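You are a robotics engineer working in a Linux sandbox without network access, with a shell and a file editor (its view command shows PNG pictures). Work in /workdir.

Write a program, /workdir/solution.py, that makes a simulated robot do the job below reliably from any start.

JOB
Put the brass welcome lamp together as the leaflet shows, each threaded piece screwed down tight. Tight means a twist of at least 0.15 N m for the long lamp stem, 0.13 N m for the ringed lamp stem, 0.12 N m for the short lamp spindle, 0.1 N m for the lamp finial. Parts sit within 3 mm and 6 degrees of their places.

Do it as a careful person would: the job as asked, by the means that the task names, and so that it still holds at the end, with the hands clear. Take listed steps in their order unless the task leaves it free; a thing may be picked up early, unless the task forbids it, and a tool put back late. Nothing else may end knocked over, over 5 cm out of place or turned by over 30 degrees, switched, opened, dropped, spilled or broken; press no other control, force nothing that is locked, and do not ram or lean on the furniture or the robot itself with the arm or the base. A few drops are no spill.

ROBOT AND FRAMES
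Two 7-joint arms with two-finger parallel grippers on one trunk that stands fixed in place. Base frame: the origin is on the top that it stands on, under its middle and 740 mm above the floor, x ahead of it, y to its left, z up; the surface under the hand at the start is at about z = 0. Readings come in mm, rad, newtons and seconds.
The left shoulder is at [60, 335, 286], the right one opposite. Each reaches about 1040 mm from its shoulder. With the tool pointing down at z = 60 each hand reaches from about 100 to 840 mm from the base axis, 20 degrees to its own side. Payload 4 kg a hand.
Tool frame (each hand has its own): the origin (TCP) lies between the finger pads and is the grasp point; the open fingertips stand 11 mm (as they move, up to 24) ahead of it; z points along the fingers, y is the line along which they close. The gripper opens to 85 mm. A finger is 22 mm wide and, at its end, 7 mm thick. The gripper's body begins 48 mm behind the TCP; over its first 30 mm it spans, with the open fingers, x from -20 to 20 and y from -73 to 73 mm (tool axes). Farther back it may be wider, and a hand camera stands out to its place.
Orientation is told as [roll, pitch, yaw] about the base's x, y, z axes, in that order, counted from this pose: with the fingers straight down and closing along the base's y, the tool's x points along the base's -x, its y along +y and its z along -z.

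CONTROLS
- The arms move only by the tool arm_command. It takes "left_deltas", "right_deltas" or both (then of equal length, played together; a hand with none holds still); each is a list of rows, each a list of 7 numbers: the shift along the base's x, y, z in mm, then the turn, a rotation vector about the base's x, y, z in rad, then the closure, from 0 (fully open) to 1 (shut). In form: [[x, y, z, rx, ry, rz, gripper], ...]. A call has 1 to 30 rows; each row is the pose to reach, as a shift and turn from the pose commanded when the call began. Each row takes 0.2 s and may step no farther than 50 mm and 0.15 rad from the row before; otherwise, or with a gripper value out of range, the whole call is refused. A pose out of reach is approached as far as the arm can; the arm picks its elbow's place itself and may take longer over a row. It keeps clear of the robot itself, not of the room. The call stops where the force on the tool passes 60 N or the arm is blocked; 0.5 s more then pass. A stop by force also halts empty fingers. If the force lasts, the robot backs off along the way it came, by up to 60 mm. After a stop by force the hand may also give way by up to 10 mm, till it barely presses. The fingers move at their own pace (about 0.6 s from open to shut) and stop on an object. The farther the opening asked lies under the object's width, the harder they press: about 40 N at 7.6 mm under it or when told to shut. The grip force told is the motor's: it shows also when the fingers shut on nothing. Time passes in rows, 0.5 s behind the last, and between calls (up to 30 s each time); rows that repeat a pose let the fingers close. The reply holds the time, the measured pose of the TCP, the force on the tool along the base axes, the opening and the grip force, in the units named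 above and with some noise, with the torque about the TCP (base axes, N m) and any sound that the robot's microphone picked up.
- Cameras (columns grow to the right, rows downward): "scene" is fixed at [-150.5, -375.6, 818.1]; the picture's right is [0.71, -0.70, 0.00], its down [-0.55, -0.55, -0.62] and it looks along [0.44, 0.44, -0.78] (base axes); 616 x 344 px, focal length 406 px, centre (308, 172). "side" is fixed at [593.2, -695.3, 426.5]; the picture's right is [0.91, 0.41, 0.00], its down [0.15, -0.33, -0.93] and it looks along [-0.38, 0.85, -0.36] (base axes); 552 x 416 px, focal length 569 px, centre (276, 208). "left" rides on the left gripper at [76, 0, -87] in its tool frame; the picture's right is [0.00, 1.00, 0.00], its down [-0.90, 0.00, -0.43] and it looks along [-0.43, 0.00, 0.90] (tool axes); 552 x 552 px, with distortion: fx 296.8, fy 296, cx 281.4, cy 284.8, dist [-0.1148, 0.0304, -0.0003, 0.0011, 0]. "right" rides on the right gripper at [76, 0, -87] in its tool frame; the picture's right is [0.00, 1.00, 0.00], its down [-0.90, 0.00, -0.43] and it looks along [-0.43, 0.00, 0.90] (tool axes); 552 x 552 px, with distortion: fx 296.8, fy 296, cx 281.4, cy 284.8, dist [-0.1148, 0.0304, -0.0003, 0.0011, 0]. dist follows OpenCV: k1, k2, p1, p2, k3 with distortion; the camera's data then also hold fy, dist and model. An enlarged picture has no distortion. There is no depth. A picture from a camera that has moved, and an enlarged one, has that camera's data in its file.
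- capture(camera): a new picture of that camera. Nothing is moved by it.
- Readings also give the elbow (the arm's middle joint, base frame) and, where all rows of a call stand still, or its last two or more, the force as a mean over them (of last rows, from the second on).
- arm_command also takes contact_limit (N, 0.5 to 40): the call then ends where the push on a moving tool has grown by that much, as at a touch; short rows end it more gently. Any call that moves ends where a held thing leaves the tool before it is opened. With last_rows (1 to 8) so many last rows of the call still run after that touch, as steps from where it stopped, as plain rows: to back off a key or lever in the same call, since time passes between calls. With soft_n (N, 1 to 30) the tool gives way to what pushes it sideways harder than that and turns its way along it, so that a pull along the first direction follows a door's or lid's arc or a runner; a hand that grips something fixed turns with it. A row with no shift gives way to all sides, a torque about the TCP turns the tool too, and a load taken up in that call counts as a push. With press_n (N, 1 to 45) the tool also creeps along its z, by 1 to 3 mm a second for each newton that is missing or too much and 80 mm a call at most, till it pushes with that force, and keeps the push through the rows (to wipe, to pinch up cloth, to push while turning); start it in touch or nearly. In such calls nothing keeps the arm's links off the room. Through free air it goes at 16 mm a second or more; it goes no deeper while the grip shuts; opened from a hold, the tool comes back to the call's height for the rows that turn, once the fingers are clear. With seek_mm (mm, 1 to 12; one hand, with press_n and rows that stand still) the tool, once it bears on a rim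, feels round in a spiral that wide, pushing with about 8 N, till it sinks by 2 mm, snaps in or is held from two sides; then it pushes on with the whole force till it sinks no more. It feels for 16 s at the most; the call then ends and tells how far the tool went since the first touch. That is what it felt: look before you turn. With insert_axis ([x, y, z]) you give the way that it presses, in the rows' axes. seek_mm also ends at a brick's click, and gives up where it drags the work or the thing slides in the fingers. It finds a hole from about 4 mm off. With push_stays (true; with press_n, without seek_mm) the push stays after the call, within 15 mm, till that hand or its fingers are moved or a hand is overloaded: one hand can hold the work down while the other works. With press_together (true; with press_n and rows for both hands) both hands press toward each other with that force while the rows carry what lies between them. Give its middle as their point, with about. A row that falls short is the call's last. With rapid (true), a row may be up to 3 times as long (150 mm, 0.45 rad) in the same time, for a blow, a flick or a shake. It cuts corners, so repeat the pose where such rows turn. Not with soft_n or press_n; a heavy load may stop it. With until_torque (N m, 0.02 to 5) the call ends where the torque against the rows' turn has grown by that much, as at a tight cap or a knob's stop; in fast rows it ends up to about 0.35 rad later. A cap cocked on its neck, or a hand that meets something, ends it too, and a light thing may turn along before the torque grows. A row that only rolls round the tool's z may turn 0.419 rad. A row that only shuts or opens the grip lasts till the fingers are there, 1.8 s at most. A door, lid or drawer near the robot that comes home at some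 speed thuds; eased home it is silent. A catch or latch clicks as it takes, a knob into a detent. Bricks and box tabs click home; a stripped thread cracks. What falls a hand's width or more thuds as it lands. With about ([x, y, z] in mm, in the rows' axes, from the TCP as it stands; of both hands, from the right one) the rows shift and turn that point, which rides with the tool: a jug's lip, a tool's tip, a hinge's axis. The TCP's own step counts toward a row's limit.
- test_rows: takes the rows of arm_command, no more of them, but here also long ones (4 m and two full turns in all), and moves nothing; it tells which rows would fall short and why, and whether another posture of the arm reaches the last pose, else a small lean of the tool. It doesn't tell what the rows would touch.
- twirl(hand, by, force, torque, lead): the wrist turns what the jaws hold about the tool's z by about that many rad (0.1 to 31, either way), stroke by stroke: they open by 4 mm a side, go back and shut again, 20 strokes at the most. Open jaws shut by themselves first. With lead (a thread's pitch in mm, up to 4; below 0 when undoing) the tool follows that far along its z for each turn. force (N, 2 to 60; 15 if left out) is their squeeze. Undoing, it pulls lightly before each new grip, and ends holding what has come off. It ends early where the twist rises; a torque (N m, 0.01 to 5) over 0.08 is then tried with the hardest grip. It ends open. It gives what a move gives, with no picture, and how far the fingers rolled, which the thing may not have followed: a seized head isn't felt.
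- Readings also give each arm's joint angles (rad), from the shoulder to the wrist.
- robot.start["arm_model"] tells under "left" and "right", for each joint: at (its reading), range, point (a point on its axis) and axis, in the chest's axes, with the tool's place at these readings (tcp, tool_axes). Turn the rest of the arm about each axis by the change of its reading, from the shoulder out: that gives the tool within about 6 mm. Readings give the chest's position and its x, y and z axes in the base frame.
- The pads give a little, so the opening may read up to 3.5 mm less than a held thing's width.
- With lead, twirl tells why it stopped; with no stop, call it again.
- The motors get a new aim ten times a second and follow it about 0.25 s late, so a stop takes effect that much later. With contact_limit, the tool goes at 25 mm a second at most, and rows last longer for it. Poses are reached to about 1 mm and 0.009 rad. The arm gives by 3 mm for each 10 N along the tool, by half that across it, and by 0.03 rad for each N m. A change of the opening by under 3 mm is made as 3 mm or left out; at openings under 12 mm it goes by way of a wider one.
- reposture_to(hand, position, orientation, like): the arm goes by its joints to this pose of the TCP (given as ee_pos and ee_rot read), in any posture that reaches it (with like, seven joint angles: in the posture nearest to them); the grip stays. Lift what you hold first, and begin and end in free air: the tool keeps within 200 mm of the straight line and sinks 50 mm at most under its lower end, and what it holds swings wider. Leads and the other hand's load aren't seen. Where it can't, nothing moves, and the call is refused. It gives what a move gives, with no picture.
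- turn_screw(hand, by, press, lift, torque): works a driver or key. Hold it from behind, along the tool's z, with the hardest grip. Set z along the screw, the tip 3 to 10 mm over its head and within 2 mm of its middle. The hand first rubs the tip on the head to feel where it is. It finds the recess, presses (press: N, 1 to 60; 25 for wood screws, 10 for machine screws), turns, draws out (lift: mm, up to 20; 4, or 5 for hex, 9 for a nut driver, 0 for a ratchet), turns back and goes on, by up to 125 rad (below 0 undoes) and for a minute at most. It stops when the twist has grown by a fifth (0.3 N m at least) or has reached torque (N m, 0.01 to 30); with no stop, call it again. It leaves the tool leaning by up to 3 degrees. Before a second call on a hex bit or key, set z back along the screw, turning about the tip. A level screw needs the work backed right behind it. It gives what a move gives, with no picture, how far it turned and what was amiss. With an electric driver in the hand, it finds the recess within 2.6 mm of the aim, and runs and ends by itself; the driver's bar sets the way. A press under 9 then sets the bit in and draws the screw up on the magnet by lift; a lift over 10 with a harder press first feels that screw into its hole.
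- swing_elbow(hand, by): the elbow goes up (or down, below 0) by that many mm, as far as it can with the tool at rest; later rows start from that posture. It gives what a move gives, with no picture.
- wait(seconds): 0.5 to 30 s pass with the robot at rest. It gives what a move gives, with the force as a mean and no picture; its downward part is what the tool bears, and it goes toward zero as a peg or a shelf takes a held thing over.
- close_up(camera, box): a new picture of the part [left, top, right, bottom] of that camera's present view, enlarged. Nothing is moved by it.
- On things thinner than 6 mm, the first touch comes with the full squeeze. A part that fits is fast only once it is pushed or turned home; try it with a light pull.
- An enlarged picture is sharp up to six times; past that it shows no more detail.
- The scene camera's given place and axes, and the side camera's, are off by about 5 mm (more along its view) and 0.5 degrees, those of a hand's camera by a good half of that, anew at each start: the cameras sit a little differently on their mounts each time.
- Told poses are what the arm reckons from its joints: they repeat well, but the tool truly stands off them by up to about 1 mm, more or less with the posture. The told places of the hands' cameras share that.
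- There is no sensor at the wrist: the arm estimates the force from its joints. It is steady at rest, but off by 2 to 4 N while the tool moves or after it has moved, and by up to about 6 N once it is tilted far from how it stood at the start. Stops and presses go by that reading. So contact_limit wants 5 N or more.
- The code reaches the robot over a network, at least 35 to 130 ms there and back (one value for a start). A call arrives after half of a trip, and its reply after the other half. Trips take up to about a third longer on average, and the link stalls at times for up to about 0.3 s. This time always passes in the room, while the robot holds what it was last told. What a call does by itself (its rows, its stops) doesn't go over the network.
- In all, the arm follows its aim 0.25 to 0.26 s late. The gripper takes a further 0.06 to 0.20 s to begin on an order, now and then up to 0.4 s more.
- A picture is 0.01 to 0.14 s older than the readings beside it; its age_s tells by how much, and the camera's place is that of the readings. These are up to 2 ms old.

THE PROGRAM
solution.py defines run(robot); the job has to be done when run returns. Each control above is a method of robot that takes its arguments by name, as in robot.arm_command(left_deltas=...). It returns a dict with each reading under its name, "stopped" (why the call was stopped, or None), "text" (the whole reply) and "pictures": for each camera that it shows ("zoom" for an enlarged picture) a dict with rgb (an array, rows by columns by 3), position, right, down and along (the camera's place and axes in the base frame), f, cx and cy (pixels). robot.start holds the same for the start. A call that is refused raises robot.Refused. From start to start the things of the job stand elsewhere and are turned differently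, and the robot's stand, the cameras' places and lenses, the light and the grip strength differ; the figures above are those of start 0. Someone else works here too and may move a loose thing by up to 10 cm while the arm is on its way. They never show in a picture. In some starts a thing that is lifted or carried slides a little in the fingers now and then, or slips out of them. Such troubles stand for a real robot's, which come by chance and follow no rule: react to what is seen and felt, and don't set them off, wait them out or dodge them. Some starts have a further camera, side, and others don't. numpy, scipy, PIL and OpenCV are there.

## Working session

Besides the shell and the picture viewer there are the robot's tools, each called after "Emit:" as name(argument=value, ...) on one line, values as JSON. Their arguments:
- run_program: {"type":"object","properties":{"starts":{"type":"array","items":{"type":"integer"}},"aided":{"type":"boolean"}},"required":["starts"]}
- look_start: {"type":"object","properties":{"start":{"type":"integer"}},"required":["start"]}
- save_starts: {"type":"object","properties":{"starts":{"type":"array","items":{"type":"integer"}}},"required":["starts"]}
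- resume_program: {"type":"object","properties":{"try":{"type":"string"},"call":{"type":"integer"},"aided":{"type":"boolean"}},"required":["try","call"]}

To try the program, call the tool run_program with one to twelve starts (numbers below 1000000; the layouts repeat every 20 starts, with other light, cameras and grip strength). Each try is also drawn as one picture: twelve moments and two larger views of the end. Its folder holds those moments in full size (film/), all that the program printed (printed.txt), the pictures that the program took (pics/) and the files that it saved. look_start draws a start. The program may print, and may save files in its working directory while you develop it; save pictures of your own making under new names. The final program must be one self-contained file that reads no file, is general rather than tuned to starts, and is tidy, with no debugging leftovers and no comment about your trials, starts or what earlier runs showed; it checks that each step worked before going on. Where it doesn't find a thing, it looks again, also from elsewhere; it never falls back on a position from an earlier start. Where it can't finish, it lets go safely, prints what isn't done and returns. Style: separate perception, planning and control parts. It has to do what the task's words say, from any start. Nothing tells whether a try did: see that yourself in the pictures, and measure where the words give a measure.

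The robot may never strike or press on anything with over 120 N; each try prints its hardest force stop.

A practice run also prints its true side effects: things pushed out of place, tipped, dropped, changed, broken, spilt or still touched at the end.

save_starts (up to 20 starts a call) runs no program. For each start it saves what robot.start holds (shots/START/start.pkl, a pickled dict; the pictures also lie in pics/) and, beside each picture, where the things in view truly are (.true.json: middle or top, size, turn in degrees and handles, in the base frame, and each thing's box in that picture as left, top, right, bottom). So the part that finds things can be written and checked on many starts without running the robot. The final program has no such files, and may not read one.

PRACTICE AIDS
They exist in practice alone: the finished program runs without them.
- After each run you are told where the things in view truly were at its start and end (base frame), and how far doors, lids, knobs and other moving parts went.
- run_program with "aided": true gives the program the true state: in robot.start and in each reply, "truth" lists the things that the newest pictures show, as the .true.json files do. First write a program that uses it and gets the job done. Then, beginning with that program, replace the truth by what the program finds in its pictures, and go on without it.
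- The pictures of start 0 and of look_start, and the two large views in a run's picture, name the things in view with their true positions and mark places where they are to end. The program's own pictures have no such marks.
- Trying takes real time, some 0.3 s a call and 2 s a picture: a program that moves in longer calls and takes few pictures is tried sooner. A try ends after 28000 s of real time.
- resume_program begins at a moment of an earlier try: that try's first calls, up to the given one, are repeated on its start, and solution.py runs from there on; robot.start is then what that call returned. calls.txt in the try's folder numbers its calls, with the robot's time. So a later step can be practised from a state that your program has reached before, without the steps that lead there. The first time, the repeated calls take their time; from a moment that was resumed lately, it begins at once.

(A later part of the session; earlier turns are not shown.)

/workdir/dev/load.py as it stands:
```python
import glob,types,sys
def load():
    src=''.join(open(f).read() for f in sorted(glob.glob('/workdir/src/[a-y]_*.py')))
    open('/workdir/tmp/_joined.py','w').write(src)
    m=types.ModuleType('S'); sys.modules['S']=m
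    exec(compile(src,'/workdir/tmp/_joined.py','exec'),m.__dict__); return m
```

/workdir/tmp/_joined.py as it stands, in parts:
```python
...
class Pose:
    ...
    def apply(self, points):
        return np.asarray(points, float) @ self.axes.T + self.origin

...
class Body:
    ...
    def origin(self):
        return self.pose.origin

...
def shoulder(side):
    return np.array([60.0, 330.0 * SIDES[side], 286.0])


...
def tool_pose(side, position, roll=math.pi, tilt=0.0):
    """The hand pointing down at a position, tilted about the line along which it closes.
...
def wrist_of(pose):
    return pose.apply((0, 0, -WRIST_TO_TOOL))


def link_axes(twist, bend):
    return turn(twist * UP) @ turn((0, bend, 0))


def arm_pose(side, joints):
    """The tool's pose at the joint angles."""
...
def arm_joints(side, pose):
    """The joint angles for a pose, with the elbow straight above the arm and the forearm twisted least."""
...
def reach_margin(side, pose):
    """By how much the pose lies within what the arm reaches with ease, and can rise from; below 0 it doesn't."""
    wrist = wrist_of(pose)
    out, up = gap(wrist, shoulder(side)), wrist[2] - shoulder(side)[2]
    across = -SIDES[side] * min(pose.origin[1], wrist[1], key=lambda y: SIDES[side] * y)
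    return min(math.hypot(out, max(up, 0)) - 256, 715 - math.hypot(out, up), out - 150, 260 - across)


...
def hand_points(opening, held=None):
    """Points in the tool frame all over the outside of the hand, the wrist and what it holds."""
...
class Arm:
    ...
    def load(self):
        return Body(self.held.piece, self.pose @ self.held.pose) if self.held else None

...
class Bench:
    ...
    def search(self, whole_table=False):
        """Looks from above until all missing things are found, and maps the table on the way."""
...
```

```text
truly, at the start (base frame, mm): lamp foot middle [289.0, 28.0, 30.0], turned 164.0 degrees; lamp drip dish middle [445.0, 75.0, 8.0], turned 93.0 degrees; wide lamp collar middle [332.0, -117.0, 6.0], turned -136.0 degrees; lamp oil bowl middle [170.0, -216.0, 12.0], turned 108.0 degrees; small lamp collar middle [160.0, -34.0, 6.0], turned -141.0 degrees; long lamp stem middle [484.0, -119.0, 40.0], turned 27.0 degrees; ringed lamp stem middle [406.0, 307.0, 40.0], turned 130.0 degrees; short lamp spindle middle [236.0, 265.0, 25.0], turned 50.0 degrees; lamp finial middle [181.0, 132.0, 24.0], turned 91.0 degrees; lamp leaflet middle [647.0, 52.0, 133.0], turned -92.0 degrees; bell push module middle [360.0, -390.0, 17.0], turned -90.0 degrees; switch module middle [270.0, -390.0, 17.0], turned -90.0 degrees; cover frame middle [455.0, -460.0, 4.0], turned -90.0 degrees
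truly, at the end (base frame, mm): lamp foot middle [290.0, 29.0, 30.0], turned 160.0 degrees; lamp drip dish middle [290.0, 28.0, 43.0], turned 67.0 degrees; wide lamp collar middle [290.0, 28.0, 116.0], turned -129.0 degrees; lamp oil bowl middle [294.0, 32.0, 181.0], turned 128.0 degrees; small lamp collar middle [290.0, 29.0, 227.0], turned -176.0 degrees; long lamp stem middle [290.0, 29.0, 91.0], turned 99.0 degrees; ringed lamp stem middle [290.0, 29.0, 162.0], turned 59.0 degrees; short lamp spindle middle [290.0, 29.0, 217.0], turned 5.0 degrees; lamp finial middle [290.0, 29.0, 256.0], turned 29.0 degrees; switch module middle [270.0, -390.0, 17.0], turned -90.0 degrees; switch module middle [270.0, -460.0, 17.0], turned -90.0 degrees; bell push module middle [360.0, -390.0, 17.0], turned -90.0 degrees; pilot light module middle [360.0, -460.0, 16.0], turned -90.0 degrees; switch module middle [270.0, -530.0, 17.0], turned -90.0 degrees; fuse holder module middle [360.0, -530.0, 18.0], turned -90.0 degrees; cover frame middle [455.0, -460.0, 4.0], turned -90.0 degrees
                                                                                                                                                                                                                                                                                                                                                                                                                                                                                                                                                                                                                                                                                                                                                                                                                                                                                                                                                                                                                                                                                                                                                                                                                                                                                                                                                        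                                                                                                                                                                                                                                                                                                                                                                                                                                                                                                                                                                                                                                                                                                                                                                                                                                                                                                                                                                                                                                                                                                                                                                                                    .
END 1167.1 lamp finial elbows 360 357

start 41: the program ran to its end; ended at 1184 s after 493 calls; force stops 0; side effects: none; picture: runs/022_start41/film.png
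truly, at the start (base frame, mm): lamp foot middle [259.0, 183.0, 30.0], turned 30.0 degrees; lamp drip dish middle [226.0, 362.0, 8.0], turned -52.0 degrees; wide lamp collar middle [336.0, -13.0, 6.0], turned 101.0 degrees; lamp oil bowl middle [282.0, -186.0, 12.0], turned -59.0 degrees; small lamp collar middle [393.0, 185.0, 6.0], turned 62.0 degrees; long lamp stem middle [430.0, -156.0, 40.0], turned -144.0 degrees; ringed lamp stem middle [377.0, 256.0, 40.0], turned 31.0 degrees; short lamp spindle middle [417.0, 13.0, 25.0], turned -106.0 degrees; lamp finial middle [471.0, 281.0, 24.0], turned 34.0 degrees; lamp leaflet middle [647.0, 47.0, 133.0], turned -86.0 degrees; bell push module middle [360.0, -290.0, 17.0], turned -90.0 degrees; switch module middle [270.0, -290.0, 17.0], turned -90.0 degrees; pilot light module middle [360.0, -360.0, 16.0], turned -90.0 degrees
truly, at the end (base frame, mm): lamp foot middle [259.0, 183.0, 30.0], turned 29.0 degrees; lamp drip dish middle [260.0, 183.0, 43.0], turned -102.0 degrees; wide lamp collar middle [260.0, 183.0, 116.0], turned 95.0 degrees; lamp oil bowl middle [257.0, 179.0, 181.0], turned -36.0 degrees; small lamp collar middle [260.0, 183.0, 227.0], turned 56.0 degrees; long lamp stem middle [259.0, 183.0, 91.0], turned -166.0 degrees; ringed lamp stem middle [259.0, 183.0, 162.0], turned -23.0 degrees; short lamp spindle middle [259.0, 183.0, 217.0], turned -134.0 degrees; lamp finial middle [259.0, 183.0, 256.0], turned -40.0 degrees; switch module middle [270.0, -360.0, 17.0], turned -90.0 degrees; switch module middle [270.0, -430.0, 17.0], turned -90.0 degrees; pilot light module middle [360.0, -360.0, 16.0], turned -90.0 degrees; switch module middle [270.0, -290.0, 17.0], turned -90.0 degrees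; fuse holder module middle [360.0, -430.0, 18.0], turned -90.0 degrees; bell push module middle [360.0, -290.0, 17.0], turned -90.0 degrees; cover frame middle [455.0, -360.0, 4.0], turned -90.0 degrees
                                                                                                                                                                                                                                                                                                                                                                                                                                                                                                                                                                                                                                                                                                                                                                                                                                                                                                                                                                                                                                                                                                                                                                                                                                                                                                                                                                                                                                                                                                                                                                                                                                                                                                                                                                                                                                                                                                                                                                                                                                                                                                                                                                                                                                                                                    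                                                                                                                                                                                                                                                                        .
END 1184.0 lamp finial elbows 414 358

start 42: the program ran to its end; ended at 1200 s after 502 calls; force stops 0; side effects: none; picture: runs/022_start42/film.png
truly, at the start (base frame, mm): lamp foot middle [295.0, -69.0, 30.0], turned -91.0 degrees; lamp drip dish middle [340.0, 97.0, 8.0], turned -148.0 degrees; wide lamp collar middle [131.0, -87.0, 6.0], turned -50.0 degrees; lamp oil bowl middle [237.0, -261.0, 12.0], turned -127.0 degrees; small lamp collar middle [307.0, 350.0, 6.0], turned -134.0 degrees; long lamp stem middle [85.0, 41.0, 40.0], turned 144.0 degrees; ringed lamp stem middle [257.0, 231.0, 40.0], turned -92.0 degrees; short lamp spindle middle [227.0, 181.0, 25.0], turned 154.0 degrees; lamp finial middle [391.0, -102.0, 24.0], turned 50.0 degrees; lamp leaflet middle [552.0, 50.0, 133.0], turned -87.0 degrees; bell push module middle [260.0, -390.0, 17.0], turned -90.0 degrees; cover frame middle [355.0, -460.0, 4.0], turned -90.0 degrees
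truly, at the end (base frame, mm): lamp foot middle [295.0, -69.0, 30.0], turned -91.0 degrees; lamp drip dish middle [296.0, -69.0, 43.0], turned -162.0 degrees; wide lamp collar middle [296.0, -69.0, 116.0], turned -34.0 degrees; lamp oil bowl middle [291.0, -67.0, 181.0], turned -113.0 degrees; small lamp collar middle [294.0, -69.0, 227.0], turned 165.0 degrees; long lamp stem middle [295.0, -69.0, 91.0], turned 80.0 degrees; ringed lamp stem middle [295.0, -69.0, 162.0], turned -140.0 degrees; short lamp spindle middle [295.0, -69.0, 217.0], turned 99.0 degrees; lamp finial middle [295.0, -69.0, 256.0], turned -10.0 degrees; bell push module middle [260.0, -390.0, 17.0], turned -90.0 degrees; pilot light module middle [260.0, -460.0, 16.0], turned -90.0 degrees; switch module middle [170.0, -390.0, 17.0], turned -90.0 degrees; switch module middle [170.0, -460.0, 17.0], turned -90.0 degrees; cover frame middle [355.0, -460.0, 4.0], turned -90.0 degrees; fuse holder module middle [260.0, -530.0, 18.0], turned -90.0 degrees; switch module middle [170.0, -530.0, 17.0], turned -90.0 degrees
                                                                                                                                                                                                                                                                                                                                                                                                                                                                                                                                                                                                                                                                                                                                                                                                                                                                                                                                                                                                                                                                                                                                                                                                                                                                                                                                          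                                                                                                                                                                                                                                                                                                                                                                                                                                                                                                                                                                                                                                                                                                                                                                                                                                                                                                                                                                                                                                                                                                                                                                                                                  .
END 1199.8 lamp finial elbows 402 354

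start 44: the program ran to its end; ended at 1196 s after 481 calls; force stops 0; side effects: none; picture: runs/022_start44/film.png
truly, at the start (base frame, mm): lamp foot middle [219.0, 105.0, 30.0], turned 52.0 degrees; lamp drip dish middle [262.0, 372.0, 8.0], turned 43.0 degrees; wide lamp collar middle [286.0, -176.0, 6.0], turned -59.0 degrees; lamp oil bowl middle [451.0, -15.0, 12.0], turned 87.0 degrees; small lamp collar middle [407.0, 358.0, 6.0], turned 99.0 degrees; long lamp stem middle [419.0, -163.0, 40.0], turned -76.0 degrees; ringed lamp stem middle [492.0, 284.0, 40.0], turned -62.0 degrees; short lamp spindle middle [208.0, 250.0, 25.0], turned -147.0 degrees; lamp finial middle [371.0, 92.0, 24.0], turned 109.0 degrees; lamp leaflet middle [665.0, 110.0, 133.0], turned -90.0 degrees
truly, at the end (base frame, mm): lamp foot middle [218.0, 106.0, 30.0], turned 51.0 degrees; lamp drip dish middle [219.0, 106.0, 43.0], turned -25.0 degrees; wide lamp collar middle [219.0, 106.0, 116.0], turned -56.0 degrees; lamp oil bowl middle [224.0, 106.0, 181.0], turned 77.0 degrees; small lamp collar middle [218.0, 107.0, 227.0], turned 45.0 degrees; long lamp stem middle [218.0, 106.0, 91.0], turned -93.0 degrees; ringed lamp stem middle [218.0, 106.0, 162.0], turned -179.0 degrees; short lamp spindle middle [218.0, 106.0, 217.0], turned 177.0 degrees; lamp finial middle [218.0, 106.0, 256.0], turned 59.0 degrees; switch module middle [270.0, -410.0, 17.0], turned -90.0 degrees; switch module middle [270.0, -340.0, 17.0], turned -90.0 degrees; pilot light module middle [360.0, -410.0, 16.0], turned -90.0 degrees; switch module middle [270.0, -480.0, 17.0], turned -90.0 degrees; bell push module middle [360.0, -340.0, 17.0], turned -90.0 degrees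; fuse holder module middle [360.0, -480.0, 18.0], turned -90.0 degrees; cover frame middle [455.0, -410.0, 4.0], turned -90.0 degrees
                                                                                                                                                                                                                                                                                                                                                                                                                                                                                                                                                                                                                                                                                                                                                                                                                                                                                                                                                                                                                                                                                                                                                                                                                                                                                                                                                                                                                                                                                                                                                                                                                                                                                                                                                                                                                                                                                                                                                                                                                                                                                                                                                                                                                                                                                                                                                         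                                                                                                                                                                                                   .
END 1196.3 lamp finial elbows 416 357

start 45: the program ran to its end; ended at 1192 s after 490 calls; force stops 0; side effects: none; picture: runs/022_start45/film.png
truly, at the start (base frame, mm): lamp foot middle [331.0, 178.0, 30.0], turned 116.0 degrees; lamp drip dish middle [145.0, 78.0, 8.0], turned 104.0 degrees; wide lamp collar middle [148.0, -114.0, 6.0], turned -148.0 degrees; lamp oil bowl middle [433.0, -127.0, 12.0], turned -87.0 degrees; small lamp collar middle [460.0, 172.0, 6.0], turned 84.0 degrees; long lamp stem middle [401.0, 55.0, 40.0], turned 80.0 degrees; ringed lamp stem middle [472.0, 85.0, 40.0], turned 159.0 degrees; short lamp spindle middle [354.0, 351.0, 25.0], turned -156.0 degrees; lamp finial middle [281.0, 39.0, 24.0], turned -103.0 degrees; lamp leaflet middle [657.0, 177.0, 133.0], turned -87.0 degrees; bell push module middle [360.0, -290.0, 17.0], turned -90.0 degrees; switch module middle [270.0, -290.0, 17.0], turned -90.0 degrees
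truly, at the end (base frame, mm): lamp foot middle [331.0, 178.0, 30.0], turned 114.0 degrees; lamp drip dish middle [330.0, 179.0, 43.0], turned 87.0 degrees; wide lamp collar middle [331.0, 179.0, 116.0], turned -104.0 degrees; lamp oil bowl middle [327.0, 177.0, 181.0], turned -73.0 degrees; small lamp collar middle [331.0, 179.0, 227.0], turned 85.0 degrees; long lamp stem middle [331.0, 178.0, 91.0], turned 84.0 degrees; ringed lamp stem middle [331.0, 178.0, 162.0], turned 148.0 degrees; short lamp spindle middle [331.0, 178.0, 217.0], turned 139.0 degrees; lamp finial middle [331.0, 178.0, 256.0], turned -102.0 degrees; switch module middle [270.0, -360.0, 17.0], turned -90.0 degrees; switch module middle [270.0, -430.0, 17.0], turned -90.0 degrees; pilot light module middle [360.0, -360.0, 16.0], turned -90.0 degrees; switch module middle [270.0, -290.0, 17.0], turned -90.0 degrees; fuse holder module middle [360.0, -430.0, 18.0], turned -90.0 degrees; bell push module middle [360.0, -290.0, 17.0], turned -90.0 degrees; cover frame middle [455.0, -360.0, 4.0], turned -90.0 degrees
                                                                                                                                                                                                                                                                                                                                                                                                                                                                                                                                                                                                                                                                                                                                                                                                                                                                                                                                                                                                                                                                                                                                                                                                                                                                                                                                            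                                                                                                                                                                                                                                                                                                                                                                                                                                                                                                                                                                                                                                                                                                                                                                                                                                                                                                                                                                                                                                                                                                                                                                                                                .
END 1192.3 lamp finial elbows 360 359

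start 46: the program ran to its end; ended at 1159 s after 472 calls; force stops 0; side effects: none; picture: runs/022_start46/film.png
truly, at the start (base frame, mm): lamp foot middle [250.0, -18.0, 30.0], turned 84.0 degrees; lamp drip dish middle [262.0, 159.0, 8.0], turned -40.0 degrees; wide lamp collar middle [474.0, -9.0, 6.0], turned 97.0 degrees; lamp oil bowl middle [259.0, -197.0, 12.0], turned 92.0 degrees; small lamp collar middle [366.0, 42.0, 6.0], turned -5.0 degrees; long lamp stem middle [102.0, -3.0, 40.0], turned -150.0 degrees; ringed lamp stem middle [467.0, -123.0, 40.0], turned 67.0 degrees; short lamp spindle middle [420.0, 286.0, 25.0], turned 83.0 degrees; lamp finial middle [360.0, -73.0, 24.0], turned 71.0 degrees; bell push module middle [360.0, -390.0, 17.0], turned -90.0 degrees; lamp leaflet middle [650.0, -1.0, 133.0], turned -91.0 degrees; cover frame middle [455.0, -460.0, 4.0], turned -90.0 degrees; pilot light module middle [360.0, -460.0, 16.0], turned -90.0 degrees; switch module middle [270.0, -390.0, 17.0], turned -90.0 degrees; switch module middle [270.0, -460.0, 17.0], turned -90.0 degrees; fuse holder module middle [360.0, -530.0, 18.0], turned -90.0 degrees
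truly, at the end (base frame, mm): lamp foot middle [250.0, -18.0, 30.0], turned 79.0 degrees; lamp drip dish middle [250.0, -17.0, 43.0], turned -46.0 degrees; wide lamp collar middle [250.0, -17.0, 116.0], turned 6.0 degrees; lamp oil bowl middle [254.0, -16.0, 181.0], turned 105.0 degrees; small lamp collar middle [249.0, -17.0, 227.0], turned -52.0 degrees; long lamp stem middle [250.0, -18.0, 91.0], turned -152.0 degrees; ringed lamp stem middle [250.0, -18.0, 162.0], turned 146.0 degrees; short lamp spindle middle [250.0, -18.0, 217.0], turned 16.0 degrees; lamp finial middle [250.0, -18.0, 256.0], turned 44.0 degrees; switch module middle [270.0, -390.0, 17.0], turned -90.0 degrees; switch module middle [270.0, -460.0, 17.0], turned -90.0 degrees; bell push module middle [360.0, -390.0, 17.0], turned -90.0 degrees; pilot light module middle [360.0, -460.0, 16.0], turned -90.0 degrees; switch module middle [270.0, -530.0, 17.0], turned -90.0 degrees; fuse holder module middle [360.0, -530.0, 18.0], turned -90.0 degrees; cover frame middle [455.0, -460.0, 4.0], turned -90.0 degrees
                                                                                                                                                                                                                                                                                                                                                                                                                                                                                                                                                                                                                                                                                                                                                                                                                                                                                                                                                                                                                                                                                                                                                                                                                                                                                                                                               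                                                                                                                                                                                                                                                                                                                                                                                                                                                                                                                                                                                                                                                                                                                                                                                                                                                                                                                                                                                                                                                                                                                                                                                                             .
END 1158.7 lamp finial elbows 442 505

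start 48: the program ran to its end; ended at 1546 s after 535 calls; force stops 0; side effects: none; picture: runs/022_start48/film.png
truly, at the start (base frame, mm): lamp foot middle [215.0, -82.0, 30.0], turned -92.0 degrees; lamp drip dish middle [231.0, 170.0, 8.0], turned 123.0 degrees; wide lamp collar middle [154.0, -193.0, 6.0], turned 105.0 degrees; lamp oil bowl middle [300.0, -234.0, 12.0], turned 132.0 degrees; small lamp collar middle [391.0, -61.0, 6.0], turned 104.0 degrees; long lamp stem middle [80.0, -100.0, 40.0], turned -144.0 degrees; ringed lamp stem middle [228.0, 22.0, 40.0], turned -149.0 degrees; short lamp spindle middle [277.0, 34.0, 25.0], turned 90.0 degrees; lamp finial middle [352.0, -10.0, 24.0], turned 97.0 degrees; lamp leaflet middle [536.0, -91.0, 133.0], turned -90.0 degrees; bell push module middle [260.0, -490.0, 17.0], turned -90.0 degrees; switch module middle [170.0, -490.0, 17.0], turned -90.0 degrees; cover frame middle [355.0, -560.0, 4.0], turned -90.0 degrees
truly, at the end (base frame, mm): lamp foot middle [216.0, -81.0, 30.0], turned -94.0 degrees; lamp drip dish middle [215.0, -80.0, 43.0], turned 109.0 degrees; wide lamp collar middle [216.0, -82.0, 116.0], turned 123.0 degrees; lamp oil bowl middle [220.0, -77.0, 181.0], turned 132.0 degrees; small lamp collar middle [215.0, -81.0, 227.0], turned 74.0 degrees; long lamp stem middle [216.0, -81.0, 91.0], turned -138.0 degrees; ringed lamp stem middle [216.0, -81.0, 162.0], turned -110.0 degrees; short lamp spindle middle [216.0, -81.0, 217.0], turned -46.0 degrees; lamp finial middle [216.0, -81.0, 256.0], turned 41.0 degrees; bell push module middle [260.0, -490.0, 17.0], turned -90.0 degrees; switch module middle [170.0, -490.0, 17.0], turned -90.0 degrees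; pilot light module middle [260.0, -560.0, 16.0], turned -90.0 degrees; switch module middle [170.0, -560.0, 17.0], turned -90.0 degrees; cover frame middle [355.0, -560.0, 4.0], turned -90.0 degrees; fuse holder module middle [260.0, -630.0, 18.0], turned -90.0 degrees
                                                                                                                                                                                                                                                                                                                                                                                                                                                                                                                                                                                                                                                                                                                                                                                                                                                                                                                                                                                                                                                                                                                                                                                                                                                                                                                                                                                                                                                                                                                                                                                                                                                                                                                                                                                                                                                                                                                                                                                                                                                                                                                                                                                                                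                                                                                                                                                                                                                                                                                                                                            .
END 1545.8 lamp finial elbows 383 508
```

```bash
cd /workdir; python3 dev/stats.py 022 500 | cut -c1-520; grep -h "DEV twirl" runs/022_*/printed.txt | sed -E 's/DEV twirl [0-9.]+ //; s/ \[.*//' | sort | uniq -c; grep "DEV twirl" runs/022_start56/printed.txt | head -18 | cut -c1-150
```

```text
022_start33 solution.py:814: RuntimeWarning: overflow encountered in multiply|return CELL * np.where(free, inside - 0.5, 0.5 - outside)|moved lamp drip dish|moved long lamp stem|moved wide lamp collar|The lamp is put together.|.                                                                                                                                                     
022_start37 solution.py:814: RuntimeWarning: overflow encountered in multiply|return CELL * np.where(free, inside - 0.5, 0.5 - outside)|moved lamp drip dish|The lamp is put together.|.                                                                                                                                                     
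022_start40 solution.py:814: RuntimeWarning: overflow encountered in multiply|return CELL * np.where(free, inside - 0.5, 0.5 - outside)|tilt short lamp spindle -0.3|moved short lamp spindle|The lamp is put together.|.                                                                                                                                                     
022_start41 solution.py:814: RuntimeWarning: overflow encountered in multiply|return CELL * np.where(free, inside - 0.5, 0.5 - outside)|[102] arm_command: stopped in row 3 (left hand): the held thing left the tool; the commanded pose is now the measured one|Setback: the lamp drip dish has slipped out of the hand|tilt lamp drip dish -0.3|moved lamp drip dish|[183] arm_command: stopped in row 10 (left hand): the held thing left the tool; the commanded pose is now the measured one|Setback: the long lamp stem h
022_start42 solution.py:814: RuntimeWarning: overflow encountered in multiply|return CELL * np.where(free, inside - 0.5, 0.5 - outside)|tilt small lamp collar -0.2|moved small lamp collar|moved lamp finial|The lamp is put together.|.                                                                                                                                                     
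022_start44 solution.py:814: RuntimeWarning: overflow encountered in multiply|return CELL * np.where(free, inside - 0.5, 0.5 - outside)|Setback: the lamp drip dish is not where it was|The lamp is put together.|.                                                                                                                                                     
022_start45 solution.py:814: RuntimeWarning: overflow encountered in multiply|return CELL * np.where(free, inside - 0.5, 0.5 - outside)|slide long lamp stem 26.6|Setback: the long lamp stem has shifted in the hand|moved long lamp stem|slide long lamp stem 3.1|[296] arm_command: stopped in row 8 (right hand): the arm was blocked (hand on the other arm); the commanded pose is now the measured one|[296] reposture_to REFUSED it found no way there; nothing moved|[296] reposture_to REFUSED it found no way there; 
022_start46 solution.py:814: RuntimeWarning: overflow encountered in multiply|return CELL * np.where(free, inside - 0.5, 0.5 - outside)|slide ringed lamp stem [-0.002, 0.749, -0.421, 0.001, 0.0, -0.005, 0.79] [-1.687, 0.813, 0.999, 0.003, 0.028, -0.022, 0.88]|The lamp is put together.|.                                                                                                                                                     
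022_start48 solution.py:814: RuntimeWarning: overflow encountered in multiply|return CELL * np.where(free, inside - 0.5, 0.5 - outside)|slide long lamp stem 24.4|Setback: the long lamp stem has shifted in the hand|moved long lamp stem|slide ringed lamp stem [-0.003, -0.515, 0.299, -0.002, 0.001, 0.026, 0.84] [-1.408, -0.396, 1.289, -0.0, 0.028, 0.021, 0.94]|slide lamp oil bowl [-0.487, -0.328, -0.021, -0.0, -0.005, 0.006, 0.84] [-1.072, -0.304, -0.023, -0.0, 0.002, 0.004, 0.96]|Setback: the short lamp spind
022_start54 solution.py:814: RuntimeWarning: overflow encountered in multiply|return CELL * np.where(free, inside - 0.5, 0.5 - outside)|Setback: the short lamp spindle is not tight yet|The lamp is put together.|.                                                                                                                                                     
022_start56 solution.py:814: RuntimeWarning: overflow encountered in multiply|return CELL * np.where(free, inside - 0.5, 0.5 - outside)|moved lamp drip dish|slide ringed lamp stem 26.3|Setback: the ringed lamp stem has shifted in the hand|moved ringed lamp stem|Setback: the short lamp spindle is not tight yet|The lamp is put together.|.                                                                                                                                                     
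022_start59 solution.py:814: RuntimeWarning: overflow encountered in multiply|return CELL * np.where(free, inside - 0.5, 0.5 - outside)|tilt ringed lamp stem -0.2|moved ringed lamp stem|Setback: the lamp finial is not where it was|moved lamp finial|[426] arm_command: heard: thud | stopped in row 8 (left hand): the held thing left the tool; the commanded pose is now the measured one|Setback: the wide lamp collar has slipped out of the hand|The lamp is put together.|.                                          
lamp drip dish
    w 16 min 28.4 med 29.55 max 30.0
    hold 17 min [-0.22 -0.46 -0.47  0.96] med [-0.03  0.05 -0.05  1.  ] max [0.59 0.51 0.33 1.  ]
    depth 13 min [-0.48 -0.35 -0.52] med [ 0.24 -0.05  0.09] max [0.56 0.7  0.28]
    seat 12 min [-0.36  0.    0.99] med [-0.05  0.2   1.  ] max [0.62 0.4  1.  ]
long lamp stem
    w 16 min 24.9 med 29.5 max 29.7
    hold 17 min [-0.19 -0.4  -0.18  0.93] med [-0.03  0.04  0.21  0.99] max [ 0.04  0.69 26.6   1.  ]
    depth 12 min [-0.59 -0.74  3.87] med [ 0.11 -0.24  4.4 ] max [0.81 0.68 5.39]
    seat 12 min [-0.59  0.4   0.88] med [-0.21  1.    1.  ] max [0.18 1.3  1.  ]
    tw 12 min 19.13 med 19.16 max 19.51
wide lamp collar
    w 14 min 48.3 med 49.45 max 50.2
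    hold 13 min [-0.44 -0.19 -0.57  0.98] med [-0.07  0.05 -0.05  0.99] max [0.15 0.63 0.37 1.  ]
    depth 12 min [-0.46 -0.6  -0.37] med [ 0.26 -0.06 -0.05] max [0.64 0.49 0.1 ]
    seat 12 min [-0.39  0.1   0.85] med [-0.06  0.3   1.  ] max [0.09 0.9  1.  ]
ringed lamp stem
    w 14 min 25.1 med 25.55 max 26.0
    hold 15 min [-0.12 -0.52 -0.55  0.79] med [-0.   -0.03 -0.12  0.97] max [ 0.15  0.75 26.28  1.  ]
    depth 12 min [-0.51 -0.8   3.7 ] med [ 0.22 -0.11  3.94] max [0.56 0.48 4.25]
    seat 12 min [-1.18  0.2   0.91] med [-0.16  0.5   0.99] max [0.44 0.8  1.  ]
    tw 12 min 18.73 med 19.15 max 19.18
lamp oil bowl
    w 12 min 22.8 med 23.6 max 24.0
    hold 12 min [-0.49 -0.33 -0.49  0.84] med [ 0.   -0.04  0.12  0.96] max [0.56 0.4  0.36 1.  ]
    depth 12 min [-0.34 -0.2  -0.71] med [ 0.    0.04 -0.26] max [0.8  0.41 0.29]
    seat 12 min [-0.46  0.2   0.88] med [-0.06  0.9   0.92] max [0.23 1.2  0.98]
short lamp spindle
    w 13 min 23.1 med 23.7 max 24.0
    hold 13 min [-0.19 -0.32 -1.06  0.97] med [-0.03  0.03 -0.31  0.99] max [0.16 0.45 1.07 1.  ]
    depth 12 min [-0.37 -0.46  5.84] med [-0.08 -0.21  6.2 ] max [1.04 0.38 7.06]
    seat 15 min [-0.34  0.3   0.96] med [0.06 0.5  1.  ] max [0.29 1.2  1.  ]
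    tw 15 min 37.91 med 39.36 max 50.74
small lamp collar
    w 13 min 34.8 med 35.6 max 36.1
    hold 14 min [-0.24 -0.33 -0.96  0.98] med [-0.1   0.09 -0.37  1.  ] max [ 0.32  0.44 -0.03  1.  ]
    depth 13 min [-0.42 -0.63 -0.16] med [-0.08 -0.08  0.11] max [0.5  0.69 0.76]
    seat 12 min [-0.31  0.2   0.97] med [0.09 0.75 0.99] max [0.6 1.4 1. ]
lamp finial
    w 14 min 22.7 med 23.1 max 23.5
    hold 14 min [-0.06 -0.28 -0.4   0.9 ] med [-0.    0.12 -0.03  0.97] max [0.2  0.39 0.82 1.  ]
    depth 12 min [-1.11 -0.72  4.01] med [-0.18 -0.29  4.69] max [0.78 0.87 6.53]
    seat 12 min [-1.1   0.3   0.89] med [-0.44  0.85  1.  ] max [-0.07  1.3   1.  ]
    tw 12 min 38.17 med 38.22 max 38.23
    432 None
    152 the twist at the wrist rose to the torque asked for
DEV twirl 1.553 None [-0.1 -0.4 46.5] [0. 0. 0.] 1.59 [-0.442  0.326] 44.3
DEV twirl 3.107 None [-0.9  0.4 45.6] [-0.     0.004  0.   ] 2.34 [-0.234  0.169] 44.7
DEV twirl 3.107 None [-0.3 -0.4 44.7] [ 0.003 -0.004  0.   ] 2.34 [-0.232  0.182] 44.7
DEV twirl 3.107 None [-0.8  0.1 43.4] [-0.002 -0.001  0.   ] 2.34 [-0.243  0.18 ] 44.7
DEV twirl 3.107 None [-1.   0.5 42.9] [-0.005 -0.002  0.   ] 2.34 [-0.248  0.178] 44.3
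DEV twirl 3.107 None [-0.8  0.3 42. ] [-0.002 -0.001  0.   ] 2.34 [-0.244  0.185] 44.3
DEV twirl 2.059 the twist at the wrist rose to the torque asked for [-1.  -0.8 41.8] [ 0.005 -0.002  0.   ] 4.28 [ 0.305 -0.215] 44.1
DEV twirl 0.017 the twist at the wrist rose to the torque asked for [-0.8 -0.1 41.6] [0.005 0.    0.   ] 5.27 [ 0.593 -0.424] 44.1
DEV twirl 1.553 None [-0.2 -0.8 43.6] [-0.003 -0.002  0.   ] 1.59 [-0.18   0.047] 38.4
DEV twirl 3.107 None [ 0.5 -0.5 42.7] [-0.005  0.001  0.   ] 2.34 [-0.091  0.019] 38.9
DEV twirl 3.107 None [ 0.2 -0.5 42.6] [0.    0.003 0.   ] 2.34 [-0.113  0.031] 38.9
DEV twirl 3.107 None [ 0.1 -0.2 41.9] [-0.    -0.003  0.   ] 2.34 [-0.131  0.037] 38.9
DEV twirl 3.107 None [ 0.1 -0.2 41.4] [0.    0.003 0.   ] 2.34 [-0.145  0.042] 38.9
DEV twirl 3.107 None [ 0.1 -0.4 40.9] [ 0.003 -0.     0.   ] 2.35 [-0.154  0.051] 38.4
DEV twirl 2.042 the twist at the wrist rose to the torque asked for [-0.1 -0.5 40.1] [0. 0. 0.] 4.36 [ 0.183 -0.052] 38.4
DEV twirl 0.017 the twist at the wrist rose to the torque asked for [ 0.2 -0.4 39.9] [0.002 0.001 0.   ] 5.41 [ 0.367 -0.103] 38.4
DEV twirl 1.553 None [-0.2 -1.8 32.9] [-0.004 -0.002  0.   ] 1.6 [ 0.003 -0.003] 35.9
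DEV twirl 3.107 None [ 0.3 -1.1 31.9] [ 0.003 -0.     0.   ] 2.35 [0.009 0.002] 35.9
```

```bash
cd /workdir; sed -i 's/        elif not re.match(r.\\\[\\d+ v|DEV/&|\\.|The lamp is put|solution.py|\\s+return/' dev/stats.py; for s in 54 48; do grep -B12 -A8 "not tight yet" runs/022_start$s/printed.txt | cut -c1-140; echo; done; grep -B6 -A12 "hand on the other arm" runs/022_start45/printed.txt | cut -c1-200
```

```text
DEV twirl 3.107 None [-0.1  0.4 28.8] [-0.005  0.001  0.   ] 0.85 [ 0.276 -0.161] 37.3
DEV twirl 3.107 None [-0.1  0.3 28.4] [-0.     0.002  0.   ] 0.84 [ 0.279 -0.166] 37.3
DEV twirl 3.107 None [-0.1  0.2 27.8] [ 0.002 -0.     0.   ] 0.84 [ 0.278 -0.164] 37.3
DEV twirl 3.107 None [ 0.2  0.5 27.3] [0.001 0.002 0.   ] 0.84 [ 0.279 -0.168] 37.3
DEV twirl 1.763 the twist at the wrist rose to the torque asked for [ 0.7 -0.4 26.7] [0.    0.001 0.   ] 1.8 [ 0.049 -0.03 ] 37.0
DEV twirl 0.367 the twist at the wrist rose to the torque asked for [-0.2  0.4 26.1] [0. 0. 0.] 3.4 [-0.333  0.204] 36.3
DEV twirl 0.384 the twist at the wrist rose to the torque asked for [-0.  -0.1 25.9] [0.001 0.003 0.   ] 3.37 [-0.325  0.195] 36.3
DEV twirl 0.908 the twist at the wrist rose to the torque asked for [-0. -0. 26.] [0.003 0.003 0.   ] 3.34 [-0.316  0.188] 36.3
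DEV twirl 0.908 the twist at the wrist rose to the torque asked for [-0.1 -0.2 25.6] [0.003 0.002 0.   ] 3.32 [-0.307  0.183] 36.3
DEV twirl 0.908 the twist at the wrist rose to the torque asked for [-0.1  0.1 25.5] [ 0.001 -0.003  0.   ] 3.3 [-0.298  0.183] 36.3
DEV twirl 1.134 the twist at the wrist rose to the torque asked for [ 0.1 -0.  25.2] [-0.004  0.004  0.   ] 3.29 [-0.293  0.178] 36.3
DEV twirl 1.134 the twist at the wrist rose to the torque asked for [-0.1 -0.4 25. ] [-0.001  0.003  0.   ] 3.26 [-0.284  0.173] 36.3
Setback: the short lamp spindle is not tight yet
DEV seat [ 0.268  0.028 -0.104  0.004] 1.0 1.0 43
DEV twirl 0.908 the twist at the wrist rose to the torque asked for [-0.3  0.  26.6] [0.003 0.001 0.   ] 3.23 [-0.278  0.166] 36.3
DEV twirl 0.908 the twist at the wrist rose to the torque asked for [-0.2 -0.2 26.1] [0.    0.004 0.   ] 3.21 [-0.272  0.162] 36.3
DEV twirl 0.908 the twist at the wrist rose to the torque asked for [ 0.   0.2 25.8] [-0.001  0.003  0.   ] 3.2 [-0.265  0.159] 36.3
DEV twirl 0.908 the twist at the wrist rose to the torque asked for [-0.8 -0.8 25.5] [0.001 0.002 0.   ] 3.19 [-0.264  0.157] 36.3
DEV twirl 0.908 the twist at the wrist rose to the torque asked for [ 0.   0.1 25.1] [ 0.003 -0.002  0.   ] 3.16 [-0.257  0.155] 36.3
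DEV twirl 0.908 the twist at the wrist rose to the torque asked for [ 0.   0.1 24.8] [ 0.004 -0.     0.   ] 3.15 [-0.251  0.15 ] 35.6
DEV twirl 1.396 the twist at the wrist rose to the torque asked for [-0.4 -0.6 24.4] [-0.002  0.004  0.   ] 3.12 [-0.244  0.147] 35.6

DEV twirl 3.107 None [-0.9 -0.7 31. ] [ 0.003 -0.003  0.   ] 2.35 [-0.63  0.3 ] 36.1
DEV twirl 3.107 None [-0.4 -0.5 30.8] [-0.003 -0.001  0.   ] 2.34 [-0.634  0.298] 36.1
DEV twirl 3.107 None [-0.5 -0.3 30.6] [ 0.    -0.004  0.   ] 2.35 [-0.63  0.3 ] 36.1
DEV twirl 3.107 None [-0.2 -0.  29.8] [ 0.    -0.004  0.   ] 2.34 [-0.63   0.302] 36.1
DEV twirl 2.566 the twist at the wrist rose to the torque asked for [-0.5  0.2 29.4] [-0.    -0.006  0.   ] 3.6 [-0.326  0.15 ] 36.3
DEV twirl 0.209 the twist at the wrist rose to the torque asked for [-0.3  0.1 29.2] [-0.006  0.     0.   ] 5.12 [ 0.009 -0.005] 36.3
DEV twirl 0.297 the twist at the wrist rose to the torque asked for [-0.2  0.1 29.2] [ 0.001 -0.001  0.   ] 5.11 [0.003 0.   ] 36.3
DEV twirl 0.297 the twist at the wrist rose to the torque asked for [-0.6 -0.2 28.8] [-0.    -0.003  0.   ] 5.1 [0.    0.002] 36.3
DEV twirl 0.297 the twist at the wrist rose to the torque asked for [-0.6 -0.4 28.3] [-0.001 -0.001  0.   ] 5.1 [0.    0.002] 36.3
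DEV twirl 0.297 the twist at the wrist rose to the torque asked for [-0.3 -0.2 28.3] [-0.001 -0.001  0.   ] 5.09 [-0.003  0.003] 36.3
DEV twirl 0.297 the twist at the wrist rose to the torque asked for [-0.7 -0.6 27.8] [-0.001  0.002  0.   ] 5.07 [-0.01   0.003] 36.3
DEV twirl 0.297 the twist at the wrist rose to the torque asked for [ 0.   0.2 27.2] [-0.004 -0.     0.   ] 5.07 [-0.012  0.003] 36.3
Setback: the short lamp spindle is not tight yet
DEV seat [-0.064  0.26   0.058  0.007] 0.96 0.96 47
DEV twirl 0.297 the twist at the wrist rose to the torque asked for [-0.3 -0.5 27.5] [ 0.001 -0.004  0.   ] 5.07 [ 0.054 -0.019] 36.3
DEV twirl 0.367 the twist at the wrist rose to the torque asked for [ 0.4 -0.2 27.3] [-0.003  0.     0.   ] 5.06 [ 0.047 -0.021] 36.3
DEV twirl 0.367 the twist at the wrist rose to the torque asked for [-0.5 -0.6 27.1] [ 0.    -0.004  0.   ] 5.05 [ 0.042 -0.014] 36.1
DEV twirl 0.367 the twist at the wrist rose to the torque asked for [-0.3 -0.4 26.9] [-0.001 -0.005  0.   ] 5.03 [ 0.031 -0.01 ] 36.1
DEV twirl 0.384 the twist at the wrist rose to the torque asked for [-0.4 -0.3 26.4] [-0.    -0.003  0.   ] 5.01 [ 0.024 -0.009] 36.3
DEV twirl 0.367 the twist at the wrist rose to the torque asked for [ 0.2 -0.2 26.4] [-0.002 -0.001  0.   ] 5.02 [ 0.023 -0.009] 36.1
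DEV twirl 0.384 the twist at the wrist rose to the torque asked for [-0.3 -0.5 25.9] [-0.002 -0.001  0.   ] 5.01 [ 0.016 -0.007] 36.1

DEV twirl 2.059 the twist at the wrist rose to the torque asked for [ 0.6  0.1 45.7] [0.005 0.002 0.   ] 2.8 [-0.126  0.103] 44.4
DEV twirl 0.017 the twist at the wrist rose to the torque asked for [ 0.2 -0.3 45.7] [0.004 0.001 0.   ] 3.82 [-0.38   0.328] 45.2
   [290] test_rows: right hand would fall short: row 2, 3, 4, 5 (row 2: the arm would meet the other arm; short by 7.0 mm and 0.017 rad; no clear posture reaches the last pose from here; it does with 
   [290] test_rows: right hand would fall short: row 4, 5, 6, 7 (row 4: the arm would meet the other arm; short by 9.0 mm and 0.07 rad; no clear posture reaches the last pose from here; it does with t
DEV seat [0.361 0.175 0.022 0.004] 0.85 1.0 58
[293 v46] add long lamp stem DONE
   [296] arm_command: stopped in row 8 (right hand): the arm was blocked (hand on the other arm); the commanded pose is now the measured one
   [296] reposture_to REFUSED it found no way there; nothing moved
[296 v46] swing False right lean 0.00 q [1.11, 0.84, -0.58, 0.46, 0.42, 1.96, 1.27]
   [296] reposture_to REFUSED it found no way there; nothing moved
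[306 v46] swing True right lean 0.00 q [-0.14, -0.19, 0.01, 1.73, -0.0, 1.61, 0.0]
[334 v55] calibrate left [-0.98, 0.04, 3.38]
[341 v56] spot wide lamp collar [148.71, -113.9]  z 0.19 sup 0.98/0.98
[346 v57] spot wide lamp collar [148.55, -114.07]  z 0.30 sup 1.00/1.00
[350 v57] pick_up left wide lamp collar roll 3.21 tilt 0.0 held [-0.21, 0.02, 22.4] w 48.4 F 30.4
[354 v58] spot lamp foot [330.7, 179.04]  z -0.01 sup 0.98/0.98
DEV hold [ 0.013 -0.044 -0.289  0.    -0.     0.001] 1.0 [ 0.016 -0.037 -0.284  0.001 -0.     0.   ] 1.0
DEV depth wide lamp collar [ 0.32 -0.05 -0.01] [-3.7, 1.3, 6.8] True
DEV seat [-0.061 -0.536 -0.12   0.003] 1.0 1.0 100
```

```bash
cd /workdir; cat > tmp/t5.py <<'E'
import sys; sys.path.insert(0,'dev')
from d import *
from scipy.spatial.distance import cdist
p=S.arm_pose('right',[1.11, 0.84, -0.58, 0.46, 0.42, 1.96, 1.27]); print(p.origin.round(),p.axes.round(2),S.wrist_of(p).round(), S.reach_margin('right',p))
l=S.tool_pose('left',(290,400,400))
A=p.apply(S.hand_points(85)); B=l.apply(S.hand_points(85)); d=cdist(A,B); i,j=np.unravel_index(d.argmin(),d.shape); print(d.min(),A[i].round(),B[j].round(),S.hand_points(85)[i],S.hand_points(85)[j])
for xyz in ((290,400,400),(260,385,540),(240,375,540),(230,330,560)):
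    l=S.tool_pose('left',xyz); q=S.arm_joints('left',l); print(xyz,q.round(2),S.reach_margin('left',l),'elbow',(S.shoulder('left')+420.8*S.link_axes(-q[0],q[1])[:,2]).round(), cdist(A,l.apply(S.hand_points(85))).min())
E
python3 tmp/t5.py; grep -n " 29[0-9]\.[0-9] s" runs/022_start45/calls.txt | cut -c1-100; for f in runs/022*/printed.txt; do echo $f $(grep -c "meet the other" $f) $(grep -c "fall short" $f); done; python3 - <<'E'
import pickle
for s in range(20):
    st=pickle.load(open(f'/workdir/shots/{s}/start.pkl','rb')); print(s,st['left_elbow'],st['right_elbow'],st['left_ee_pos'],st['right_ee_pos'])
E
```

```text
[248. 225. 359.] [[-0.88  0.47 -0.04]
 [ 0.47  0.88 -0.06]
 [ 0.   -0.07 -1.  ]] [259. 242. 668.] -1.1538583689014104
27.863713478273485 [285. 294. 432.] [293. 320. 431.] [  0.  73. -78.] [-20.   77.5 -31. ]
(290, 400, 400) [-0.3  -0.18  0.    1.72  0.    1.6   0.  ] 90.41630560342617 elbow [-11. 309. 700.] 27.863713478273485
(260, 385, 540) [-0.27 -0.17  0.    1.24  0.    2.06  0.  ] 57.42468512691539 elbow [ -7. 312. 701.] 14.821816219416695
(240, 375, 540) [-0.24 -0.21  0.    1.28  0.    2.08  0.  ] 35.53975315279473 elbow [-27. 308. 697.] 9.323050475161319
(230, 330, 560) [-0.   -0.22  0.    1.21  0.    2.15  0.  ] 20.0 elbow [-32. 330. 697.] 7.918877151995567
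168:168 290.2 s arm_command
169:169 290.3 s test_rows
170:170 290.4 s test_rows
171:171 290.4 s test_rows
172:172 293.0 s arm_command
173:173 293.0 s close_up
174:174 296.5 s arm_command
175:175 298.9 s arm_command
runs/022_start33/printed.txt 0 0
runs/022_start37/printed.txt 0 0
runs/022_start40/printed.txt 0 0
runs/022_start41/printed.txt 0 0
runs/022_start42/printed.txt 0 0
runs/022_start44/printed.txt 0 0
runs/022_start45/printed.txt 3 3
runs/022_start46/printed.txt 0 0
runs/022_start48/printed.txt 0 0
runs/022_start54/printed.txt 0 0
runs/022_start56/printed.txt 0 0
runs/022_start59/printed.txt 0 0
0 [108.0, 338.0, 704.0] [244.9, -257.9, 656.8] [390.3, 242.5, 295.1] [457.1, -46.2, 251.9]
1 [244.9, 382.0, 660.0] [170.8, -221.0, 676.9] [467.6, 593.4, 282.9] [376.6, 14.4, 328.1]
2 [126.2, 464.1, 678.9] [285.8, -373.0, 638.1] [373.2, 270.3, 346.8] [514.5, -175.0, 242.5]
3 [219.0, 357.1, 675.0] [266.0, -400.0, 646.0] [432.7, 155.4, 252.8] [501.3, -210.4, 249.1]
4 [220.9, 255.9, 667.9] [161.1, -235.0, 683.2] [437.5, 460.3, 258.6] [375.7, -12.1, 322.6]
5 [188.1, 232.2, 674.9] [240.9, -297.1, 664.1] [458.2, 384.5, 311.0] [450.7, -91.4, 242.5]
6 [206.0, 333.8, 681.1] [265.1, -420.9, 642.1] [441.1, 129.6, 327.8] [499.3, -214.6, 290.4]
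7 [226.1, 324.0, 672.1] [250.0, -534.0, 601.2] [442.1, 126.2, 249.1] [455.2, -297.0, 258.2]
8 [298.0, 240.1, 621.0] [239.9, -561.1, 588.0] [541.4, 43.0, 347.3] [439.6, -320.0, 244.4]
9 [285.9, 547.1, 567.0] [227.0, -303.0, 671.1] [461.9, 286.5, 275.8] [449.8, -93.7, 288.8]
10 [304.9, 214.1, 608.0] [253.1, -255.1, 652.1] [543.3, 10.0, 319.0] [505.9, -443.4, 322.9]
11 [180.9, 369.0, 687.0] [250.9, -400.3, 654.1] [466.2, 279.5, 279.8] [498.0, -218.0, 272.1]
12 [173.1, 513.0, 648.1] [212.0, -316.0, 678.0] [371.4, 269.6, 339.7] [445.8, -112.8, 310.8]
13 [250.8, 462.0, 637.0] [161.0, -354.0, 694.1] [483.5, 250.2, 305.8] [421.0, -183.9, 336.6]
14 [217.2, 347.9, 676.1] [218.9, -428.1, 663.0] [439.6, 134.4, 307.4] [470.3, -272.2, 245.3]
15 [307.8, 230.2, 611.1] [159.1, -335.9, 695.1] [543.6, 22.0, 316.1] [416.9, -507.6, 333.5]
16 [159.1, 317.0, 695.0] [172.8, -212.0, 673.9] [440.6, 446.2, 332.8] [375.5, 17.6, 294.0]
17 [207.9, 248.1, 671.0] [156.0, -262.0, 690.2] [471.9, 413.3, 318.8] [374.3, -40.5, 331.2]
18 [160.9, 330.9, 694.1] [271.8, -382.8, 645.0] [427.1, 170.3, 332.1] [508.4, -192.1, 252.8]
19 [70.1, 337.9, 706.0] [237.1, -141.0, 618.0] [354.1, 463.3, 348.1] [453.0, 83.0, 261.6]
```

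```bash
cd /workdir; for f in runs/01[0-6]_*/printed.txt runs/02[02]_*/printed.txt; do python3 - $f <<'E'
import sys,re
done=0; out=[]; last=None
for l in open(sys.argv[1]):
    if ' DONE' in l: done+=1
    m=re.search(r'spot lamp foot \[([-\d.]+), ([-\d.]+)\]',l)
    if m:
        p=(float(m[1]),float(m[2]))
        if last and abs(p[0]-last[0])+abs(p[1]-last[1])>8: out.append(f'FOOT {last}->{p} @{done}')
        last=p
    if 'is not where it was' in l: out.append(l.strip()[13:-20]+f'@{done}')
if out: print(sys.argv[1][5:16],out[:5])
E
done; grep -m3 "spot lamp foot" runs/020_start33/printed.txt; grep -n "foot" runs/020_start33/printed.txt | head -5 | cut -c1-150
```

```text
013_start19 ['FOOT (432.79, 299.8)->(437.67, 296.22) @0']
013_start3/ ['llar: the small lamp collar@6', 'the lamp finial@7', 'the lamp finial@7', 'the lamp finial@7', 'the lamp finial@7']
014_start10 ['h: the wide lamp collar@0']
014_start5/ [': the lamp oil bowl@4']
014_start6/ [': the lamp foot@4', ': the lamp foot@4']
015_start12 ['FOOT (310.21, -156.41)->(303.75, -159.95) @1', 'FOOT (299.05, -164.85)->(295.01, -169.18) @1', 'FOOT (278.29, -177.26)->(273.42, -180.86) @1', 'lamp foot@1', 'FOOT (272.85, -181.52)->(267.98, -185.45) @1']
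016_start19 ['lamp finial@0', 'lamp foot@2', 'lamp foot@2', 'lamp foot@2', 'lamp foot@2']
016_start3/ ['lamp foot@1', 'lamp foot@1', 'lamp foot@1', 'lamp foot@1', 'lamp foot@1']
016_start4/ ['lamp foot@0']
016_start7/ ['wide lamp collar@2']
016_start9/ ['lamp foot@2', 'lamp foot@2', 'lamp foot@2', 'lamp foot@2', 'lamp foot@2']
020_start30 ['wide lamp collar@2']
020_start37 ['lamp drip dish@0', 'lamp foot@5', 'short lamp spindle@5']
022_start44 ['lamp drip dish@0']
022_start59 ['lamp finial@0']
[235 v50] spot lamp foot [202.11, 193.93]  z -0.02 sup 0.97/0.97
[251 v52] spot lamp foot [202.43, 193.25]  z -0.04 sup 0.94/0.94
[291 v57] spot lamp foot [201.75, 193.55]  z -0.40 sup 0.96/0.96
29:[235 v50] spot lamp foot [202.11, 193.93]  z -0.02 sup 0.97/0.97
32:[251 v52] spot lamp foot [202.43, 193.25]  z -0.04 sup 0.94/0.94
40:[291 v57] spot lamp foot [201.75, 193.55]  z -0.40 sup 0.96/0.96
52:[441 v62] spot lamp foot [202.6, 194.15]  z -0.15 sup 0.99/0.99
60:[475 v67] spot lamp foot [202.35, 194.25]  z -0.25 sup 1.00/1.00
```

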